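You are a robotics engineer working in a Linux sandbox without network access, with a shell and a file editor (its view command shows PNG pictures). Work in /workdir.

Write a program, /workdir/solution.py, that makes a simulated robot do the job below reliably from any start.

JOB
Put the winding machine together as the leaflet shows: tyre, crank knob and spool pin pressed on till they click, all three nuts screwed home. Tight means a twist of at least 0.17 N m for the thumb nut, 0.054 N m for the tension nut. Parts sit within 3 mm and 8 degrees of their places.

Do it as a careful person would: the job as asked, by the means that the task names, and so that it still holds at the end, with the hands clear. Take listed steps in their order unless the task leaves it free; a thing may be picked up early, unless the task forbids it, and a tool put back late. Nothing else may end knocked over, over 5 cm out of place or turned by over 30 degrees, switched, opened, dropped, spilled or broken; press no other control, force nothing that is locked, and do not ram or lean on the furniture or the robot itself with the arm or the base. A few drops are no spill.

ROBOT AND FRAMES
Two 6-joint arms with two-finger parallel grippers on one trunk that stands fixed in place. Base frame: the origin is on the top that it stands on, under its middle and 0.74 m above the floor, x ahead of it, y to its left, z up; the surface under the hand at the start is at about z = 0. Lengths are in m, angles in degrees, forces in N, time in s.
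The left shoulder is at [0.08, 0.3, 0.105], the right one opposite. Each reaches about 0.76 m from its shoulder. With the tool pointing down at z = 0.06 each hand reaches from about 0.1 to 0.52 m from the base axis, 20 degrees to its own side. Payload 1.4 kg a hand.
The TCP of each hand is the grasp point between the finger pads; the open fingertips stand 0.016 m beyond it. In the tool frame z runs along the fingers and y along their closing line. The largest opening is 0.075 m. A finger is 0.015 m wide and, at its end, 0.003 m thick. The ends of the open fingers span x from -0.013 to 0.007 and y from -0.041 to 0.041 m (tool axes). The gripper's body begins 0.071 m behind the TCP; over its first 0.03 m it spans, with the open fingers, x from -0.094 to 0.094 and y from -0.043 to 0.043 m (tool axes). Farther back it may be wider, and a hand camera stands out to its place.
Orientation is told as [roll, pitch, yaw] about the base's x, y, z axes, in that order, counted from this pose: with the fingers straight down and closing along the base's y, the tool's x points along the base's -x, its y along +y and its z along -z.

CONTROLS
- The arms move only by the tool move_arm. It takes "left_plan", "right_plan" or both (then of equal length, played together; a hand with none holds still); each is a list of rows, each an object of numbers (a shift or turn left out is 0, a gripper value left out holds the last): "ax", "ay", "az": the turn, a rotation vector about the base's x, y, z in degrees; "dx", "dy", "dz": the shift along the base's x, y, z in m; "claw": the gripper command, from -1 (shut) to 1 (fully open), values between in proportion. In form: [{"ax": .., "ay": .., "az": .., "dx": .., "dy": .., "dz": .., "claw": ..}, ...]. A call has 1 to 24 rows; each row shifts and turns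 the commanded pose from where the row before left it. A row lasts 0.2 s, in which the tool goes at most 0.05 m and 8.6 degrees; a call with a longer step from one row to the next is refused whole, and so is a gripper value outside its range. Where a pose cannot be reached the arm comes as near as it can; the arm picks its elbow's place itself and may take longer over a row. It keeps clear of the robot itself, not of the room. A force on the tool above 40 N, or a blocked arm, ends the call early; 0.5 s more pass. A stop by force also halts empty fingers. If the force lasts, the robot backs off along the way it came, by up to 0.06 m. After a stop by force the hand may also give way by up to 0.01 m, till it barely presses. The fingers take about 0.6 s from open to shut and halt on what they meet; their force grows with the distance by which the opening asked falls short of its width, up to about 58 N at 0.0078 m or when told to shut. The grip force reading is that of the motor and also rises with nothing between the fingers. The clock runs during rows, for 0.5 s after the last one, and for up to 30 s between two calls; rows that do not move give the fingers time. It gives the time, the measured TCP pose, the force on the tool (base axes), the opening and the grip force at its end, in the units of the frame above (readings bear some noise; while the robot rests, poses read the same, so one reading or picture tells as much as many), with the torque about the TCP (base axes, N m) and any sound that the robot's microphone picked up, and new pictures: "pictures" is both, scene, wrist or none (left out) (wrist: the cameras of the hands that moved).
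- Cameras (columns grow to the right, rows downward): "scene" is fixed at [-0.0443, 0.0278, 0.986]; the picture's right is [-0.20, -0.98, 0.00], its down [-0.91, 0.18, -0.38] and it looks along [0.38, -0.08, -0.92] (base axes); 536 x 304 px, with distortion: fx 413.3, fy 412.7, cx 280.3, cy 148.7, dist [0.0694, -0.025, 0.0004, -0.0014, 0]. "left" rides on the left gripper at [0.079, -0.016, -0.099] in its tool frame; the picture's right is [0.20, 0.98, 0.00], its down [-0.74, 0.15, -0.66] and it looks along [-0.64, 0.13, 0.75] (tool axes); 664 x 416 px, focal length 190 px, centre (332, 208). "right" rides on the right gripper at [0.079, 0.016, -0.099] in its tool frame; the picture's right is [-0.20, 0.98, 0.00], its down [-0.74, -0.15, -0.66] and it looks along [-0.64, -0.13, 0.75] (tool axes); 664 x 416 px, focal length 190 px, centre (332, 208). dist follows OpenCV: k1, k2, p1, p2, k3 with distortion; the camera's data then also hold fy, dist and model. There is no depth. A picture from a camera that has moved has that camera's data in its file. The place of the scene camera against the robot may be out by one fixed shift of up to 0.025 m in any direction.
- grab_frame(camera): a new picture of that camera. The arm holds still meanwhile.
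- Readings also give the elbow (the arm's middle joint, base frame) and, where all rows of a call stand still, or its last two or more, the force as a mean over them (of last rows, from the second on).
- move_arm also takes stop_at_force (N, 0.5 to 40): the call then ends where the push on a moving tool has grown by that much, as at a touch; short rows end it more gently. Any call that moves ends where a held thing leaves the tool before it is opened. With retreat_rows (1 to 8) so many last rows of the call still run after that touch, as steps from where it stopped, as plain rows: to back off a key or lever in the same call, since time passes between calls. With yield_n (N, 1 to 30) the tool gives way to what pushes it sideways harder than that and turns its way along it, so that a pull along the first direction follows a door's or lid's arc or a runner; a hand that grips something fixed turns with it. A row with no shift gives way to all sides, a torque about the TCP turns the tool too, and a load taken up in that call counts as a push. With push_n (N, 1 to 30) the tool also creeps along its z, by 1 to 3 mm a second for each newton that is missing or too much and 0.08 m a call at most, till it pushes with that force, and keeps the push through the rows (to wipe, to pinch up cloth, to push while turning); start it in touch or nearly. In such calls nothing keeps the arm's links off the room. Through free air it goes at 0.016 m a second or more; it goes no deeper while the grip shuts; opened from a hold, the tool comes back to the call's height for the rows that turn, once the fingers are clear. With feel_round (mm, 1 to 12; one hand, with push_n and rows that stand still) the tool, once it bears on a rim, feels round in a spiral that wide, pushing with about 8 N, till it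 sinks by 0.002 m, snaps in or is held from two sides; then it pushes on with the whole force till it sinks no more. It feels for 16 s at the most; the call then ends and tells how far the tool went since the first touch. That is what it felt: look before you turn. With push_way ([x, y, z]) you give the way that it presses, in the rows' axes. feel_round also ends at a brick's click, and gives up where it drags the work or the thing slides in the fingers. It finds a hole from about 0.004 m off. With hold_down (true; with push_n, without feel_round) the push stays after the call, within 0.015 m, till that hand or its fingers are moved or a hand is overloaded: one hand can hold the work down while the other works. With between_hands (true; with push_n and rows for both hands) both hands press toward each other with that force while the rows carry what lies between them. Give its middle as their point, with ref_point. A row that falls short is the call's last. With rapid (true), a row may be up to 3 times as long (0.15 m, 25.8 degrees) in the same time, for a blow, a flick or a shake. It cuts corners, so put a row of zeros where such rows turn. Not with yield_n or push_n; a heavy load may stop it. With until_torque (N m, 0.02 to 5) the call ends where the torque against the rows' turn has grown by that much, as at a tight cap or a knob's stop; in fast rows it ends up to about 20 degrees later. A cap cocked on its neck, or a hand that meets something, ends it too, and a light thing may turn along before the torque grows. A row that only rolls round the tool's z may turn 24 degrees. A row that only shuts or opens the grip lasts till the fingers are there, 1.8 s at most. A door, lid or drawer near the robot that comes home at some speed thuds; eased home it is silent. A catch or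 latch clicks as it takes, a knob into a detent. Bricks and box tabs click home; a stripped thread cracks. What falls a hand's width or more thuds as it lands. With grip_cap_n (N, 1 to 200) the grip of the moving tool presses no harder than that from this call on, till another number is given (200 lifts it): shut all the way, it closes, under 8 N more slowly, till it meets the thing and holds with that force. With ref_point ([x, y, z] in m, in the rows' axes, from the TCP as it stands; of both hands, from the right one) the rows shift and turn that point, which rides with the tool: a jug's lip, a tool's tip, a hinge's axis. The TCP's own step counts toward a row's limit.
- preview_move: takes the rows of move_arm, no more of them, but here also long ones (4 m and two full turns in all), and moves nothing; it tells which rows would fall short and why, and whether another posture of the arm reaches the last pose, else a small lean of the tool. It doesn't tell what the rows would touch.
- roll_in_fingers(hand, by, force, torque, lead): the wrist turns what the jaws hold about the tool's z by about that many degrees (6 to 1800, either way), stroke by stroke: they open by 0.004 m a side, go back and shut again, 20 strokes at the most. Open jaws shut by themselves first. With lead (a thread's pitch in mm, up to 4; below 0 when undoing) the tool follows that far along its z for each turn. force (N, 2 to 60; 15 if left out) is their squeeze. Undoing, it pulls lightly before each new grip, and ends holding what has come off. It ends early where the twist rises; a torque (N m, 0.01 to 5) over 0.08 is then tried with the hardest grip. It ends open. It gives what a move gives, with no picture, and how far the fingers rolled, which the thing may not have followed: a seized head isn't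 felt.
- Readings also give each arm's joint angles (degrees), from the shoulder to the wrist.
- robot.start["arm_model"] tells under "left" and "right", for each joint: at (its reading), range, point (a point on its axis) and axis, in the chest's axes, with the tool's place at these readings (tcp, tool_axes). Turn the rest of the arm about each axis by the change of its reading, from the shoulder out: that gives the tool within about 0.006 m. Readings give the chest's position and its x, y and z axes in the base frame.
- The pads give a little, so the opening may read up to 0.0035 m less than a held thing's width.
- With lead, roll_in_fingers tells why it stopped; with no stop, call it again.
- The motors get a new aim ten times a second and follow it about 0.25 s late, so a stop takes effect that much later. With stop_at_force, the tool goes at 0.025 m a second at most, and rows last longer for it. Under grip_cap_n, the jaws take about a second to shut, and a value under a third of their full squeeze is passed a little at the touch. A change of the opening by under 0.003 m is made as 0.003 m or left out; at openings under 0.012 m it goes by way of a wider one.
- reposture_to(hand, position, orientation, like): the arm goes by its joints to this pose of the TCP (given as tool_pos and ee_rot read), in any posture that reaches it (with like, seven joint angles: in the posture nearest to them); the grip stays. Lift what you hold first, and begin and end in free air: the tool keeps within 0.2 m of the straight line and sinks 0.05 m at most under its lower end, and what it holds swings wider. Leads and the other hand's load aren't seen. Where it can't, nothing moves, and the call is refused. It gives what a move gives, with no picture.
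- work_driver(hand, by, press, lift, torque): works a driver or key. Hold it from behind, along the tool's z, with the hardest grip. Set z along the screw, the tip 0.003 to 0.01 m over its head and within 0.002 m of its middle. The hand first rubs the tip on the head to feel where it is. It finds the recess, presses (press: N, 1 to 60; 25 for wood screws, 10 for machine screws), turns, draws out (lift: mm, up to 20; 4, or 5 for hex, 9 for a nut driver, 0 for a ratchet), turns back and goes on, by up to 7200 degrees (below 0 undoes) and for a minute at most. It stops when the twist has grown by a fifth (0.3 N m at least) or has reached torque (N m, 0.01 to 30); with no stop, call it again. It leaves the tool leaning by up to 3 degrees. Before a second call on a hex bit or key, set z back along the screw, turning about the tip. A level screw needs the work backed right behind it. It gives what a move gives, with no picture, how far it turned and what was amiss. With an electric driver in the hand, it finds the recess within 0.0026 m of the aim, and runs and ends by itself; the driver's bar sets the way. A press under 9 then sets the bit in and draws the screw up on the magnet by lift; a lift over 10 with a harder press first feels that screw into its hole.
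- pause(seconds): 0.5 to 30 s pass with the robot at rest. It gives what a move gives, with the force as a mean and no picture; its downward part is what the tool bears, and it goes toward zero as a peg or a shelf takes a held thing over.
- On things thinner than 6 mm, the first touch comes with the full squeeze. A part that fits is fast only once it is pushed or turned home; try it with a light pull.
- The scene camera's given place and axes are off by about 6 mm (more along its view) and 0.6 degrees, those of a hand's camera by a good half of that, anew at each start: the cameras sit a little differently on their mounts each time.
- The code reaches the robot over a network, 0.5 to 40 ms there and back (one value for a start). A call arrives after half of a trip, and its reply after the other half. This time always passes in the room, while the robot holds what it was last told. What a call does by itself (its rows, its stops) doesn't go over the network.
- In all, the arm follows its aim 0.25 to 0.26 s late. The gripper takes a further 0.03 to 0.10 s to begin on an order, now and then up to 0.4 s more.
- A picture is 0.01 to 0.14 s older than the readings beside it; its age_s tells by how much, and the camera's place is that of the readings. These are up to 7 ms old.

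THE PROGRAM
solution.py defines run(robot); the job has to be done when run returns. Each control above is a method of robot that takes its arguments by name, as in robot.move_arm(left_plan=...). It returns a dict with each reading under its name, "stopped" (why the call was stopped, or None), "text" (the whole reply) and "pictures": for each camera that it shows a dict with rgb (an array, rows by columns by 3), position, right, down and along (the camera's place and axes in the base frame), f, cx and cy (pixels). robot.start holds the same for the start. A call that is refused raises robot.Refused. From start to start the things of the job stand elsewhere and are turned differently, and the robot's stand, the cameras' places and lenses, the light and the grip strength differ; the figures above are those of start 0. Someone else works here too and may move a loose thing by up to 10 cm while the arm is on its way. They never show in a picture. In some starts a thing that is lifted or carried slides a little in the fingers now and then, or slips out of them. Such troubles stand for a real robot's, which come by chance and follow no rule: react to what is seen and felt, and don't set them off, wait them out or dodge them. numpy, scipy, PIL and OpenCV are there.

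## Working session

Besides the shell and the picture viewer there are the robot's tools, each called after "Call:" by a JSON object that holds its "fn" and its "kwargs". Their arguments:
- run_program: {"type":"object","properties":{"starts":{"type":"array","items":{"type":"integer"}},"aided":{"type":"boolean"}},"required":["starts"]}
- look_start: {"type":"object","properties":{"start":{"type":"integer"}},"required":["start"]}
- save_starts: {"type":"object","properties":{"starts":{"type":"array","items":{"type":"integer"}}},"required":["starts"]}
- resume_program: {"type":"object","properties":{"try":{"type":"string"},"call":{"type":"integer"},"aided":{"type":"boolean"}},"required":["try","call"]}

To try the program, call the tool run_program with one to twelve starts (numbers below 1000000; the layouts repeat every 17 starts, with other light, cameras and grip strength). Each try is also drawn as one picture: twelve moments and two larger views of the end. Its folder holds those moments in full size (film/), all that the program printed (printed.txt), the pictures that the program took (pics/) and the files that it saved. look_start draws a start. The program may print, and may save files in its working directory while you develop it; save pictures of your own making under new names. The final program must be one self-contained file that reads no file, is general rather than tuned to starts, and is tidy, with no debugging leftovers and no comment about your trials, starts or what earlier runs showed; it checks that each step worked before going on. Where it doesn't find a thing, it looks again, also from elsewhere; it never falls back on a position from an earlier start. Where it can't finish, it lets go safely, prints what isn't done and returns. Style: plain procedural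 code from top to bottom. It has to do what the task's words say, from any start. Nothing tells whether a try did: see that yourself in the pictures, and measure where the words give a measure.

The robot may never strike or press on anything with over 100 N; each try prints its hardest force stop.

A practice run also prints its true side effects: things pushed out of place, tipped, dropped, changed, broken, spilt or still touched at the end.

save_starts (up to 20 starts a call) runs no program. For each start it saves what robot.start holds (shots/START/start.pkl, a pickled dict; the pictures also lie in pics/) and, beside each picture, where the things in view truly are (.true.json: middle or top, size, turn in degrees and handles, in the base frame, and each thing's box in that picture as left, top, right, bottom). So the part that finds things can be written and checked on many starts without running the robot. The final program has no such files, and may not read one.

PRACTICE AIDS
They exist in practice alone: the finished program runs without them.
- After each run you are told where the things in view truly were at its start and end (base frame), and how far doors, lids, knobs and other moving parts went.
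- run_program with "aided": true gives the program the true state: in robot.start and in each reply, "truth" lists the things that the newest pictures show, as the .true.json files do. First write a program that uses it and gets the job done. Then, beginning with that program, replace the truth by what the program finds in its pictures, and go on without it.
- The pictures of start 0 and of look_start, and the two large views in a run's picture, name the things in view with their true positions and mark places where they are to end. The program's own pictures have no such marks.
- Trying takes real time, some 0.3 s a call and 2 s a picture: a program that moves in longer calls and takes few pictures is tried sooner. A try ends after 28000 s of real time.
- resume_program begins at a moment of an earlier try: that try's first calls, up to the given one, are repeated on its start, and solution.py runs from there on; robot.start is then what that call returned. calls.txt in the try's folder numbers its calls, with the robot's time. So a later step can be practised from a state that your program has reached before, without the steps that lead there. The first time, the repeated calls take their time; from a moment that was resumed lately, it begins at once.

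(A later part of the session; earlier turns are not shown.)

```bash
cd /workdir; cat tmp/t2a.txt; ps aux | grep python | head; wc -l src/*.py
```

```text
0 l 11s  spine 46/19 | tyree 81/27 | discc 51/47 | discc 50/47 | tenst 75/41 | knobb 43/17 T81~89 | spoon 70/31 ?98 | bobbn 69/36 | spool 67/26
0 r 13s  wheel 65/9 | spacr 76/39 | spacr 66/39 | barr 79/0 | thumt 69/27 | thumt 56/27 | crank 66/14
1 l 14s MISSING tyree 76/29 | discc 55/45 | discc 53/45 | tenst 71/32 | knobb 37/24 T71~89 | spoon 73/35 ?107 | bobbn 56/59 | spool 68/17
1 r 12s  wheel 66/10 | spacr 83/43 | spacr 79/43 | barr 85/0 | thumt 73/13 | thumt 47/13 | crank 72/19
agent     4970  0.0  0.0   4320  2680 ?        S    08:01   0:00 grep python
  162 src/p1_geo.py
   78 src/p2_shapes.py
  149 src/p3_see.py
  188 src/p4_arm.py
  178 src/p5_move.py
  109 src/p6_base.py
  222 src/p7_find.py
  183 src/p8_plan.py
  351 src/p9_handle.py
  276 src/pa_job.py
 1896 total
```

```bash
cd /workdir; cat src/pa*.py
```

```text
PARTS = {'left': ['spindle', 'tyre', 'disc', 'disc', 'tension nut', 'knob', 'spool pin', 'bobbin', 'spool'],
         'right': ['wheel', 'spacer', 'spacer', 'bar', 'thumb nut', 'thumb nut', 'crank']}
KNOB_POST = POSTS['wheel'][0] + CRANK_THROW, POSTS['wheel'][1]
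BAR_MIDDLE = np.mean([POSTS['first'], POSTS['second']], 0)
# In the leaflet's order: the part, its place on the base, the heights (mm) of its seat and of the top of its post,
# and how near (mm) to its seat it has to get before it is let go, pressed or turned.
STEPS = [('spindle', POSTS['spindle'], 13.6, 29.2, 4), ('tyre', POSTS['spindle'], 15.6, 60, 14), ('wheel', POSTS['wheel'], 13.6, 29.2, 3),
         ('spacer', POSTS['first'], 13.6, 53, 5), ('spacer', POSTS['second'], 13.6, 53, 5), ('bar', BAR_MIDDLE, 33.6, 60, 3),
         ('thumb nut', POSTS['first'], 41.6, 53, 8.8), ('thumb nut', POSTS['second'], 41.6, 53, 8.8),
         ('disc', POSTS['tension'], 21.6, 44.6, 4), ('disc', POSTS['tension'], 27.6, 44.6, 4), ('tension nut', POSTS['tension'], 33.6, 44.6, 8.6),
         ('crank', POSTS['wheel'], 49.6, 60, 3), ('knob', KNOB_POST, 58.6, 68.6, 4), ('spool pin', POSTS['stub'], 13.6, 21.2, 3.5),
         ('bobbin', POSTS['spindle'], 45.6, 60, 4), ('spool', POSTS['stub'], 25.6, 70.6, 6)]
# For pressing a part from above: the opening of the fingers, and the height (mm) over its foot at which they bear on it.
PRESS_SPOTS = {'tyre': (17.5, 10), 'knob': (0, 27.4), 'spool pin': (11, 11.7)}
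STROKE = 110
FOOT_SPREAD = 0.095


def reach_to_spare(T):
    """By how much (m) the arms outreach the worst of the seats, with the base at T."""
    spare = []
    for name, post, _, entry, _ in STEPS:
        place = carry(T, np.r_[post, 0] * MM)
        height = entry + 5 + GRIPS[name][1] - GRIPS[name][2] + TIP
        arm = cell['arms']['left' if name in PARTS['left'] else 'right']
        spare += [np.interp(height, (30, 80, 100, 120), (0.46, 0.43, 0.4, 0.37)) - radius_from(arm, place), np.linalg.norm(place) - 0.14]
    return min(spare)


def dragged(base, post, way):
    """The poses that the base goes through as one of its posts is dragged some way."""
    poses = [base]
    for _ in range(6):
        lever = cross(Z, poses[-1][:3, :3] @ np.r_[post, 0] * MM) / FOOT_SPREAD
        pull = way / 6 - lever * (lever @ way / 6) / (1 + lever @ lever)
        poses.append(nudged(poses[-1], np.r_[pull, 0, 0, lever @ pull / FOOT_SPREAD]))
    return poses


def plan_drag(base):
    """The short, free drag that best brings all seats within reach, as (post, way); None if none helps."""
    points = outline_points(solids()[1:])[::2]
    drags = [(POSTS[name], way) for name in ('first', 'second', 'spindle', 'wheel') for way in grid(165, 120, 0, 15) if way[0] < 0.05]
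    paths = [dragged(base, *drag) for drag in drags]
    gains = np.array([min(reach_to_spare(path[-1]), 0.025) - reach_to_spare(base) for path in paths])
    costs = [np.linalg.norm(twist_between(base, path[-1]) * [0.5, 1, 0, 0, 0, 0.06]) / 8 for path in paths]
    for k in np.argsort(costs - gains):
        gaps = [(abs(carry(inv(pose), points)[:, :2]) - np.array(DECK_OUTLINE[2]) * MM).max(1).min() for pose in paths[k]]
        ends = np.array([carry(paths[k][end], np.r_[drags[k][0], 0] * MM) for end in (0, -1)])
        in_reach = min(radius_from(arm, ends).max() for arm in cell['arms'].values()) < 0.44 and np.linalg.norm(ends[1]) > 0.17
        if gains[k] > 5 * MM and in_reach and min(gaps) >= min(gaps[0] - MM, 14 * MM):
            print('DRAG', drags[k][0], drags[k][1] * 1e3, twist_between(base, paths[k][-1]) * [1e3, 1e3, 1e3, 57, 57, 57], 'spare', reach_to_spare(base) * 1e3, reach_to_spare(paths[k][-1]) * 1e3, min(gaps) * 1e3)  #D
            return drags[k]
    return None


def drag_base(post, way):
    """Takes the base by a post and drags that post some way."""
    base, spot = cell['places'][-1], np.r_[post, DECK + 4 + TIP] * MM
    path, start = dragged(base, post, way), carry(base, spot)
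    arm = min(cell['arms'].values(), key=lambda arm: radius_from(arm, np.array([start, start + way])).max())
    yaw = bearing_from(arm, start)
    use(arm)
    go(arm, raised(pointing(start, yaw), 45), width=0.035)
    seen = base_in(look(arm))
    if seen is not None:
        glide(arm, [raised(pointing(carry(seen, spot), yaw), 4)], 0.015)
        arrive(arm, pointing(carry(seen, spot), yaw), 1.5 * MM)
        set_jaws(arm, 0, grip_cap_n=200)
        lag, goal = twist_between(arm['reading'], arm['aim']), tool_now(arm)[:3, 3] + way
        for _ in range(5):
            left = (goal - tool_now(arm)[:3, 3]) * [1, 1, 0]
            if np.linalg.norm(left) < 4 * MM or not 3 * MM < arm['width'] < 8 * MM:
                break
            count = int(np.linalg.norm(left) / (8 * MM)) + 1
            send(arm, [dict(dx=left[0] / count, dy=left[1] / count)] * count)
        # The soft arm trails its command by centimetres: take that back before letting go.
        back = (lag - twist_between(arm['reading'], arm['aim']))[:3]
        send(arm, [dict(zip(ROW_KEYS, (back / 6).tolist()))] * 6)
        set_jaws(arm, 0.035)
        go_up(arm, 50)
        move_base(path[-1])
    found = find_base(arm)
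    print('SLID', twist_between(path[-1], cell['places'][-1]) * [1e3, 1e3, 1e3, 57, 57, 57], reach_to_spare(cell['places'][-1]) * 1e3)  #D
    learn_arm(arm, CALIBRATION_STATIONS[1:3])
    return found


def settle_base():
    """Slides the base to where both arms reach their seats; False if it is lost from sight."""
    for _ in range(4):
        drag = plan_drag(cell['places'][-1]) if reach_to_spare(cell['places'][-1]) < 15 * MM else None
        if drag is None:
            break
        if not drag_base(*drag):
            return False
    return True


def press_on_top(arm, seat, name):
    """Presses a part down with the fingertips, harder till it clicks."""
    (opening, top), clicks = PRESS_SPOTS[name], cell['clicks']
    above = pointing(seat[:3, 3] + (top + 9 + TIP) * MM * Z, facing(arm))
    glide(arm, [above], 0.012)
    arrive(arm, above, 2 * MM)
    set_jaws(arm, opening * MM, grip_cap_n=10)
    arrive(arm, above)
    for force in (5, 22, 30):
        if cell['clicks'] == clicks:
            push(arm, force, still(10))
            print('  PRESS', force, (tool_now(arm)[2, 3] - seat[2, 3]) / MM - TIP - top, cell['clicks'] - clicks)  #D
    ease_off(arm)
    go_up(arm, 8)
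    set_jaws(arm, 0.035)


def screw_home(arm, seat, name):
    """Turns a nut down its thread in quick, light strokes and then in a slow, firm one; True once it takes its twist."""
    (width, height, bite, _), (twist, squeeze) = GRIPS[name], TWISTS[name]
    place, seated = seat[:3, 3] + (height - bite + TIP + 1) * MM * Z, False
    for _ in range(24):
        roll_to(arm, STROKE, width=(width + 8) * MM)
        arrive(arm, pointing(place, facing(arm)), 2 * MM, 2)
        set_jaws(arm, 0, grip_cap_n=squeeze if seated else 12)
        if abs(arm['width'] - width * MM) > 2.5 * MM:
            break
        if not seated:
            seated = bool(roll_to(arm, -STROKE, until_torque=0.07)['stopped'])
        elif roll_to(arm, STROKE - 70, 3, until_torque=twist)['stopped']:
            over_tighten(arm, name)  #D
            set_jaws(arm, (width + 8) * MM)
            return True
        else:
            seated = False
    set_jaws(arm, (width + 8) * MM)
    return False


def seat_again(arm, seat, thing):
    """Takes a loose part where it has stuck and wiggles it down."""
    opening = arm['width']
    glide(arm, [raised(tool_for(seat, thing['held'], facing(arm)), (thing['pose'] - seat)[2, 3] / MM + 2)], 0.012)
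    set_jaws(arm, 0, grip_cap_n=GRIPS[thing['name']][3])
    push(arm, 8, WIGGLE)
    ease_off(arm)
    set_jaws(arm, opening)


def square_yaw(arm):
    """How the wheel's square stands on the base, in degrees."""
    wheel = next(other for other in placed() if other['name'] == 'wheel')
    square = shape(loft((35.6, box(-4.5, 4.5, -4.5, 4.5)), (44.5, box(-4.5, 4.5, -4.5, 4.5)), (46, box(-3.5, 3.5, -3.5, 3.5)), step=0.8))
    yaws, merits = np.arange(-45, 45, 3), 0
    use(arm)
    for shot in two_views(arm, wheel['pose'][:3, 3]):
        base = base_in(shot)
        axis = (cell['places'][-1] if base is None else base) @ wheel['seat']
        merits += np.array([search([(shot, square, np.eye(4), shot['hand'])], [axis @ frame(R=turn(Z, yaw))], grid(1.2, 1.2, 0.4, 0.4))[1] for yaw in yaws])
    print('SQUARE', yaws[merits.argmax()], merits.max(), merits.min(), check('wheel', True))  #D
    return yaws[merits.argmax()]


def install(thing, post, height, top, low):
    """Fetches a thing and fits it to the base; True once it is fast and seen to sit there."""
    name = thing['name']
    for _ in range(4):
        yaw = square_yaw(thing['arm']) if name == 'crank' else 0
        thing['seat'] = frame(np.r_[post, height] * MM, turn(Z, yaw))
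        arm = fetch(thing, cell['places'][-1] @ thing['seat'])
        if arm is None:
            return False
        clicks = cell['clicks']
        seat = lower_on(arm, top - height, low)
        if seat is None:
            if arm['load']:
                set_down(arm)
            continue
        if name == 'crank':
            ease_off(arm)
            glide(arm, [nudged(tool_now(arm), np.r_[0, 0, 0, 0, 0, -np.radians(yaw)], seat[:3, 3])])
            thing['seat'][:3, :3] = np.eye(3)
        if name in TWISTS:
            ease_off(arm)
            roll_to(arm, -STROKE, until_torque=0.07)
        let_go(arm, 8)
        for attempt in range(3):
            if name in PRESS_SPOTS and cell['clicks'] == clicks:
                press_on_top(arm, seat, name)
            elif attempt and name not in TWISTS:
                seat_again(arm, seat, thing)
            fast = screw_home(arm, seat, name) if name in TWISTS else name not in PRESS_SPOTS or cell['clicks'] > clicks
            go_up(arm, 22)
            above = height_seen(arm, thing)
            if above is None and not (fast and (name in TWISTS or name in PRESS_SPOTS)):
                break
            if fast and (above or 0) < 2.2:
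                thing['fitted'] = True
                return True
        else:
            return False
        thing['fell'] = True
    return False


def new_thing(name, arm, pose):
    return dict(name=name, arm=arm, pose=pose, fitted=False, fell=False, tried=[])


def take_stock(arm):
    """Finds the tray and the parts on an arm's side."""
    use(arm)
    shots, names = survey(arm), list(PARTS[arm['hand']])
    tray = find_tray(shots, arm['side'])
    cell['trays'] += [tray] if tray else []
    middle = np.r_[0.3, tray[1][1, 3] if tray else 0.25 * arm['side'], 0]
    print('TRAY', None if tray is None else (tray[1][:3, 3] * 1e3, yaw_of(tray[1]), tray[0]['edges'][:, :2].max(0) * 1e3))  #D
    for option in identify(shots, tiles_round(shots, middle, (180, 180)), names):
        cell['things'].append(new_thing(option['name'], arm, option['pose']))
        names.remove(option['name'])
        print('STOCK', option['name'], round(option['merit'], 2), (option['place'] * 1e3).round(), round(tilt_of(option['pose'])))  #D
    cell['things'] += [new_thing(name, arm, None) for name in names]


def get_ready():
    """Learns the arms, and finds the base and the parts; False if the base isn't found."""
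    arms = list(cell['arms'].values())
    for arm in arms:
        measure_mount(arm, shot_from(arm, cell['robot'].start['pictures'][arm['hand']]))
    for arm in arms:
        found = find_base(arm)
        travel(arm, parking(arm))
        if found:
            break
    else:
        return False
    for arm in arms:
        use(arm)
        learn_arm(arm, CALIBRATION_STATIONS)
    for arm in arms[::-1]:
        take_stock(arm)
    return True


def assemble(steps):
    """Fits the parts in order, taking each step off the list once it is done."""
    while steps:
        name, *seat = steps[0]
        loose = [thing for thing in cell['things'] if thing['name'] == name and not thing['fitted']]
        print('=====', name, clock())  #D
        if not install(min(loose, key=lambda thing: thing['pose'] is None), *seat):
            return
        steps.pop(0)


def hands_clear():
    """Sets down what is still held, and parks both arms with open hands."""
    for arm in sorted(cell['arms'].values(), key=lambda arm: -radius_from(arm, tool_now(arm)[:3, 3])):
        if holding(arm):
            set_down(arm)
        ease_off(arm)
        set_jaws(arm, min(arm['width'] + 10 * MM, 0.075))
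        travel(arm, parking(arm), 0.125)


def run(robot):
    cv2.setNumThreads(1)
    cell.update(robot=robot, places=[], trays=[], stands=[], things=[], arms={hand: new_arm(robot.start, hand) for hand in PARTS})
    take_readings(robot.start)
    steps = list(STEPS)
    try:
        if get_ready() and settle_base():
            assemble(steps)
    except robot.Refused as refusal:
        print('A move was refused:', refusal)
    hands_clear()
    print('Not done: ' + ', '.join(step[0] for step in steps) if steps else 'The winding machine is together.')
```

```bash
cd /workdir; cat src/p9*.py
```

```text
NUDGES = [(0, 0), (0, 0), (1.2, 0), (-1.2, 0), (0, 1.2), (0, -1.2), (2.5, 0), (-2.5, 0)]
WIGGLE = [dict(dx=x * MM, dy=y * MM) for x, y in ((2, 0), (-2, 2), (-2, -2), (2, -2), (2, 2), (-2, 2), (-2, -2), (2, -2), (0, 2))] + still(3)


def go(arm, T, **options):
    """Goes to a pose, on the way above all that stands on the table."""
    hang = 0
    for tool in (tool_now(arm), T):
        load = [(BODIES[thing['name']], tool @ thing['held']) for thing in [arm['load']] if thing]
        hang = max(hang, tool[2, 3] - outline_points([(HAND, tool)] + finger_frames(tool, 0.04) + load)[:, 2].min())
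    return travel(arm, T, outline_points(solids())[:, 2].max() + 12 * MM + hang, **options)


def use(arm):
    """Takes the other arm out of this one's way."""
    for other in cell['arms'].values():
        if other is not arm and np.linalg.norm(tool_now(other)[:3, 3] - parking(other)[:3, 3]) > 0.02:
            go(other, parking(other))


def parking(arm):
    return pointing(polar(arm, 20, 0.22, 0.16), 20 * arm['side'])


def facing(arm):
    """The yaw toward which the hand's camera looks."""
    return yaw_of(tool_now(arm) @ frame(R=DOWN))


def two_views(arm, place):
    """Shots of a place from two sides."""
    radius, bearing = radius_from(arm, place), bearing_from(arm, place)
    points = outline_points(solids())
    spot = polar(arm, arm['side'] * bearing, np.clip(radius, 0.18, 0.4), 0)
    spot[2] = max(55 * MM, points[np.linalg.norm((points - spot)[:, :2], axis=1) < 0.075, 2].max(initial=0) + 12 * MM) + TIP * MM
    first = np.sign(arm['q'][5] + 1e-9) * (45 if radius > 0.16 else 70)
    go(arm, pointing(spot, bearing + first), width=0.06)
    shots = [look(arm)]
    glide(arm, [pointing(spot, bearing - first)])
    return shots + [look(arm)]


def rivals(option, thing):
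    """The other things that are thought to lie at an option's place."""
    return [other for other in placed(thing) if np.linalg.norm((option['place'] - place_of(other['name'], other['pose']))[:2]) < 11 * MM]


def ranked(options, thing, shots):
    """The options, the best first: not where another thing shows better, and less so where a grasp has failed."""
    kept = []
    for option in options:
        near = nearest_shots(shots, option['place'], 2)
        if not any(other['fitted'] or other['name'] == thing['name'] or examine(near, other['name'], other['pose'])[0] > option['merit']
                   for other in rivals(option, thing)):
            failures = sum(np.linalg.norm(option['place'] - place) < 10 * MM for place in thing['tried'])
            kept.append(dict(option, merit=option['merit'] * 0.75 ** failures))
    return sorted(kept, key=lambda option: -option['merit'])


def refresh(shots, thing):
    """Refits the tray and the loose things next to a thing."""
    place, soft = place_of(thing['name'], thing['pose']), softened(shots)
    for k, (body, T) in enumerate(cell['trays']):
        if by_rim((body, T), place):
            T = search([(shot, body, np.eye(4), shot['hand']) for shot in soft], [T], grid(8, 8, 0, 1))[0]
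            views = [(shot, body, np.eye(4), shot['hand']) for shot in shots]
            cell['trays'][k] = body, settle(views, T, spread_of((1.5, 1.5, 0), (0, 0, 0.5)), (1.5, 1))[0]
    for other in placed(thing):
        if not other['fitted'] and np.linalg.norm(place_of(other['name'], other['pose']) - place) < 0.06:
            T, merit = search([(shot, BODIES[other['name']], np.eye(4), shot['hand']) for shot in soft], [other['pose']], grid(8, 8, 0, 1))
            other['pose'] = T if merit > 0.15 else other['pose']


def close_look(arm, thing, rough, least):
    """Looks for a thing round a rough pose and notes where it lies. Gives the shots, or None if it isn't there."""
    name = thing['name']
    place = place_of(name, rough)
    shots = two_views(arm, place)
    views = [(shot, BODIES[name], np.eye(4), shot['hand']) for shot in softened(shots)]
    merit, T = examine(shots, name, search(views, [rough], grid(12, 12, 2, 2))[0])
    options = [dict(merit=merit, pose=T, place=place_of(name, T))]
    if merit < 0.6 or tilt_of(T) > 1:
        options += sightings_of(shots, tiles_round(shots, place, (0, 0)), name, FALLEN_TILTS if thing['fell'] else USUAL_TILTS.get(name), 2)
    options = ranked(options, thing, shots)
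    print('LOOK', name, [(round(float(o['merit']), 2), (o['place'] * 1e3).round(1), round(tilt_of(o['pose']))) for o in options[:2]], check(name))  #D
    if not options or options[0]['merit'] < least:
        return None
    for other in rivals(options[0], thing):
        other['pose'] = None
    thing['pose'] = options[0]['pose']
    refresh(shots, thing)
    return shots


def seek(arm, thing, shots, tilts):
    """The likeliest poses of a thing on an arm's side of the table, each at another place."""
    name, roughs = thing['name'], []
    options = ranked(sightings_of(shots, tiles_round(shots, np.r_[0.31, 0.22 * arm['side'], 0], (180, 300)), name, tilts, 8), thing, shots)
    print('SEEK', name, tilts, [(round(float(o['merit']), 2), (o['place'] * 1e3).round()) for o in options[:4]], check(name))  #D
    for option in options:
        fresh = all(np.linalg.norm(option['place'] - place_of(name, rough)) > 25 * MM for rough in roughs)
        roughs += [option['pose']] * int(fresh and option['merit'] > max(0.15, 0.6 * options[0]['merit']))
    return roughs[:3]


def locate(thing):
    """Finds a thing where it was last seen, else on its side of the table, else on the other. Gives (arm, shots), or None."""
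    own, other = sorted(cell['arms'].values(), key=lambda arm: arm is not thing['arm'])
    usual = FALLEN_TILTS if thing['fell'] else USUAL_TILTS.get(thing['name'])
    for viewer, tilts, least in ((None, None, 0.3), (own, usual, 0.33), (other, usual, 0.33), (own, FALLEN_TILTS, 0.22)):
        roughs = [] if thing['pose'] is None else [thing['pose']]
        if viewer is not None:
            thing.update(pose=None, fell=tilts == FALLEN_TILTS)
            use(viewer)
            roughs = seek(viewer, thing, survey(viewer), tilts)
        for rough in roughs:
            place = place_of(thing['name'], rough)
            arm = own if radius_from(own, place) < max(0.47, radius_from(other, place)) else other
            use(arm)
            shots = close_look(arm, thing, rough, least)
            if shots:
                return arm, shots
    return None


def watch_load(arm, shot, shift):
    """Refits how the load sits in the fingers, given how far (mm) it may have shifted; False if it is gone."""
    thing, axes = arm['load'], shot['tool'][:3, :3]
    T, turned = shot['tool'] @ thing['held'], np.kron(np.eye(2), axes)
    views = [(shot, BODIES[thing['name']], np.eye(4), shot['hand'])]
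    shifts = np.vstack([grid(4, 0.5, 0, 0.5), grid(0, 0.5, 6, 0.5)] if shift[2] > shift[0] else [grid(4, 1, 0, 0.5)]) @ axes.T
    guess, merit = search(views, [T], shifts)
    if merit < 0.45:
        pads = carry(shot['tool'], 10 * MM * Z)
        tipped, better = search(views, [nudged(T, np.r_[0, 0, 0, np.radians(angle) * axes[:, 1]], pads) for angle in range(-40, 41, 4)], shifts)
        if better > 1.25 * merit:
            T, guess, merit = tipped, tipped, better
    spread = turned @ spread_of(shift, (0.7, 2, 2 if thing['name'] in KEYED else 0.01)) @ turned.T
    T, _, found = settle(views, T, spread, (1.5, 1, 1, 1), guess)
    if found > 0.33:
        thing['held'] = inv(shot['tool']) @ T
    print('  HELD merit %.2f found %.2f' % (merit, found), (inv(shot['tool']) @ T)[:3, 3] * 1e3, 'axis', np.degrees((inv(shot['tool']) @ T)[:2, 2]))  #D
    return holding(arm)


def holding(arm):
    """Whether the fingers still hold their load; if not, it is to be looked for below them."""
    thing = arm['load']
    if thing and abs(arm['width'] - thing['width']) > 2.5 * MM + 0.1 * thing['width']:
        print('LOST', thing['name'], arm['width'], check(thing['name']))  #D
        thing.update(pose=frame(tool_now(arm)[:3, 3] * [1, 1, 0]), fell=True)
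        arm['load'] = None
    return arm['load'] is not None


def pick(arm, thing, way, shots):
    """Takes a thing in the planned way and lifts it; False if that fails."""
    name, (width, _, _, squeeze) = thing['name'], GRIPS[way['grip']]
    body, grip = BODIES[name], inv(way['pose']) @ way['tool']
    tips = finger_points(way['tool'], way['opening'])[:, 2].min()
    hover = np.clip((outline_points([(body, way['pose'])])[:, 2].max() - tips) / MM + 10, 20, 45)
    go(arm, raised(way['tool'], hover), width=max(way['opening'] + 10 * MM, 0.045))
    shots = shots + [look(arm)]
    views = [(shot, body, np.eye(4), shot['hand']) for shot in shots]
    loose = 0.01 if tilt_of(way['pose']) < 1 else 3
    pose = settle(views, way['pose'], spread_of(1.5, (loose, loose, 3 if name in KEYED else loose)), (2, 1.5, 1), wobble=spread_of(0.4, 0.15))[0]
    pose = settle(views[-1:], pose, spread_of((1.5, 1.5, 0.2), 0.01), (1.5, 1))[0]
    merit = likeness(shots[-1:], name, pose)
    print('PICK', name, 'merit %.2f' % merit, (pose - way['pose'])[:3, 3] * 1e3, {k: round(float(v) * (1e3 if k in ('rise', 'opening') else 1), 1) for k, v in way.items() if k not in ('tool', 'pose', 'grip', 'point')}, 'yaw', round(yaw_of(way['tool'] @ frame(R=DOWN))))  #D
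    if merit < 0.12:
        return False
    tool = pose @ grip
    glide(arm, [raised(tool, hover - 6)], width=way['opening'])
    glide(arm, [raised(tool, 4)], 0.012)
    arrive(arm, tool, tries=3)
    miss = twist_between(tool, tool_now(arm))[:3] / MM
    print('  miss', miss)  #D
    if np.linalg.norm(miss) < 4:
        set_jaws(arm, 0, grip_cap_n=squeeze)
    if abs(arm['width'] - width * MM) > 2 * MM + 0.06 * width * MM:
        set_jaws(arm, way['opening'])
        ease_off(arm)
        go_up(arm, 25)
        return False
    held = inv(tool_now(arm)) @ pose
    held[1, 3] -= carry(held, way['point'])[1]
    if name in ON_STANDS and outline_points([(body, pose)])[:, 2].min() > 9.5 * MM:
        cell['stands'].append((body, raised(pose, -6 * (name == 'bar'))))
    thing.update(pose=None, held=held, width=arm['width'], tried=[])
    arm['load'] = thing
    go_up(arm, 22)
    return holding(arm) and watch_load(arm, look(arm), (2, 0.5, 0.5))


def let_go(arm, gap):
    """Takes the push off the load and opens the fingers by a gap (mm)."""
    thing = arm['load']
    thing['pose'], arm['load'] = tool_now(arm) @ thing['held'], None
    ease_off(arm)
    set_jaws(arm, arm['width'] + gap * MM)


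def set_down(arm):
    """Sets the load down on a free spot."""
    thing = arm['load']
    pose, tool = plan_rest(arm, thing) or (None, None)
    print('REST', None if pose is None else (pose[:3, 3] * 1e3, tilt_of(pose), tool[2, :3]))  #D
    if pose is None:
        spot = free_spots(arm, tool_now(arm)[:3, 3])[0]
        tool = pointing(spot + 45 * MM * Z, bearing_from(arm, spot))
    go(arm, raised(tool, 20))
    if holding(arm):
        glide(arm, [raised(tool, 5)], 0.012)
        push(arm, 3, still(18 if pose is None else 7))
        thing['fell'] = pose is None
        let_go(arm, 14)
        go_up(arm, 35)


def fetch(thing, seat):
    """Gets a thing upright into a hand, standing it up or turning it first if need be. Gives the arm, or None."""
    for _ in range(9):
        arm, shots = locate(thing) or (None, None)
        if arm is None:
            return None
        place, way = place_of(thing['name'], thing['pose']), plan_grasp(arm, thing, seat)
        if way is None or not pick(arm, thing, way, shots):
            print('NOT PICKED', thing['name'], way is None)  #D
            thing['tried'].append(place)
        elif way['direct'] and abs(thing['held'][0, 2]) < 0.12 and radius_from(arm, seat[:3, 3]) < 0.48:
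            return arm
        else:
            set_down(arm)
    return None


def base_in(shot, screens=()):
    """The base's pose as a shot shows it; None if it isn't about where it was."""
    base = cell['places'][-1]
    views = [(shot, BASE, np.eye(4), shot['hand'] + list(screens) + fitted_bodies())]
    spread = spread_of((3, 3, 1.5), (0.4, 0.4, 1))
    pose, _, found = settle(views, base, spread, guess=search(views, [base], grid(5, 5, 0, 1))[0])
    if found < 0.45:
        spread = spread_of((10, 10, 1.5), (0.4, 0.4, 5))
        rough = settle([(green_only(shot), DECK_TOP, *views[0][2:])], base, spread, (20, 14, 10, 6, 3, 2))[0]
        pose, _, found = max((pose, None, found), settle(views, base, spread, guess=rough), key=lambda fit: fit[2])
    print('  base found %.2f' % found, twist_between(base, pose) * [1e3, 1e3, 1e3, 57, 57, 57])  #D
    if found < 0.33:
        return None
    if np.linalg.norm(twist_between(base, pose) * [1, 1, 0, 0, 0, 0.1]) > 3 * MM:
        move_base(pose)
    return pose


def follow_crank(shot, base, knob):
    """Moves the knob's seat to where a shot shows the crank's pin."""
    crank = next(thing for thing in placed() if thing['name'] == 'crank')
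    T = base @ inv(cell['places'][-1]) @ crank['pose']
    views = [(shot, BODIES['crank'], np.eye(4), shot['hand'] + [(BODIES['knob'], shot['tool'] @ knob['held'])])]
    T, merit = search(views, [T @ frame(R=turn(Z, yaw)) for yaw in range(-30, 31, 2)], grid(0.6, 0.6, 1.2))
    T, _, found = settle(views, T, spread_of((0.4, 0.4, 0.6), (1, 1, 2)), (1.5, 1, 1))
    print('  crank merit %.2f found %.2f yaw %.1f' % (merit, found, yaw_of(inv(base) @ T)), carry(inv(base) @ T, np.r_[CRANK_THROW, 0, 19] * MM) * 1e3, check('crank', True))  #D
    if found > 0.25:
        crank['pose'] = cell['places'][-1] @ inv(base) @ T
        knob['seat'][:2, 3] = carry(inv(base) @ T, np.r_[CRANK_THROW, 0, 19] * MM)[:2]


def height_over(arm, seat):
    """How far (mm) the load's foot is above a seat."""
    return ((tool_now(arm) @ arm['load']['held'])[2, 3] - seat[2, 3]) / MM


def work_down(arm, seat, entry, low):
    """Pushes the load down from over its post's top (mm over the seat) to below a height, wiggling or pressing it where it sticks."""
    push(arm, 5, still((entry - low) / 2.2 + 8))
    if holding(arm) and arm['load']['name'] in PRESS_FITS:
        clicks = cell['clicks']
        for force, options in ((22, {}), (28, dict(feel_round=3))):
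            if holding(arm) and cell['clicks'] == clicks:
                push(arm, force, still(12), **options)
                print('  PRESS', force, height_over(arm, seat), cell['clicks'] - clicks)  #D
    elif holding(arm) and low < height_over(arm, seat) < entry - 3.5:
        print('  wiggle at', height_over(arm, seat))  #D
        push(arm, 6, WIGGLE)
    return holding(arm) and height_over(arm, seat) < low


def lower_on(arm, entry, low):
    """Brings the load over its seat, and down its post from one height over that seat (mm) to below another.

    Gives the seat as last seen, or None."""
    thing, yaw = arm['load'], None
    name = thing['name']

    def aim():
        return seat @ inv(thing['held']) if name in KEYED else tool_for(seat, thing['held'], yaw)

    for attempt, nudge in enumerate(NUDGES):
        if yaw is None:
            seat = cell['places'][-1] @ thing['seat']
            yaw = 0 if name in KEYED else plan_yaw(arm, thing, seat, entry + 3)
            if yaw is None:
                return None
            go(arm, raised(aim(), entry + 11))
        if not holding(arm):
            return None
        arrive(arm, raised(aim(), entry + 4), 2.5 * MM, 2)
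        shot = look(arm)
        if not watch_load(arm, shot, (1.5, 0.4, 0.7) if attempt else (0.7, 0.4, 1.5)) or abs(thing['held'][0, 2]) > 0.15:
            return None
        base = base_in(shot, [(BODIES[name], shot['tool'] @ thing['held'])])
        if base is None:
            yaw = None
            if not find_base(arm):
                return None
            continue
        if name == 'knob':
            follow_crank(shot, base, thing)
        seat = frame((base @ thing['seat'])[:3, 3], turn(Z, yaw_of(base @ thing['seat'])))
        goal = aim() @ frame(np.r_[nudge, 0] * MM)
        arrive(arm, raised(goal, entry + 3), 0.8 * MM, 5)
        print('TRY', name, nudge, 'start', twist_between(raised(goal, entry + 3), tool_now(arm)) * [1e3, 1e3, 1e3, 57, 57, 57])  #D
        down = work_down(arm, seat, entry, low)
        if not holding(arm):
            return None
        print('  pushed to %.1f (want < %.1f of %.1f)' % (height_over(arm, seat), low, entry), twist_between(goal, tool_now(arm)) * [1e3, 1e3, 1e3, 57, 57, 57])  #D
        if down and height_over(arm, seat) > (2 if name in TWISTS else -7):
            return seat
        height = height_over(arm, seat)
        ease_off(arm)
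        go_up(arm, entry + 7 - height)
    return None


def height_seen(arm, thing):
    """Looks how far (mm) above its seat a thing sits on the base, and notes its pose; None if it isn't there."""
    body, thing['pose'] = BODIES[thing['name']], cell['places'][-1] @ thing['seat']
    for attempt in range(3):
        if attempt:
            go(arm, pointing(thing['pose'][:3, 3] * [1, 1, 0] + 0.115 * Z, bearing_from(arm, thing['pose'][:3, 3]) + 100 * attempt - 150), width=0.06)
        shot = look(arm)
        base = base_in(shot, [(body, cell['places'][-1] @ thing['seat'])])
        if base is not None:
            seat = base @ thing['seat']
            poses = [seat @ frame(R=turn(Z, yaw)) for yaw in (range(-16, 17, 2) if thing['name'] == 'crank' else [0])]
            T, merit = search([(shot, body, np.eye(4), shot['hand'] + fitted_bodies())], poses, grid(0.8, 0.8, 9, 0.4) + 6 * MM * Z)
            print('SEEN', thing['name'], 'merit %.2f' % merit, (T - seat)[:3, 3] * 1e3, check(thing['name'], True))  #D
            if merit > 0.2:
                thing['pose'] = cell['places'][-1] @ inv(base) @ T
                return (T - seat)[2, 3] / MM
    return None
```

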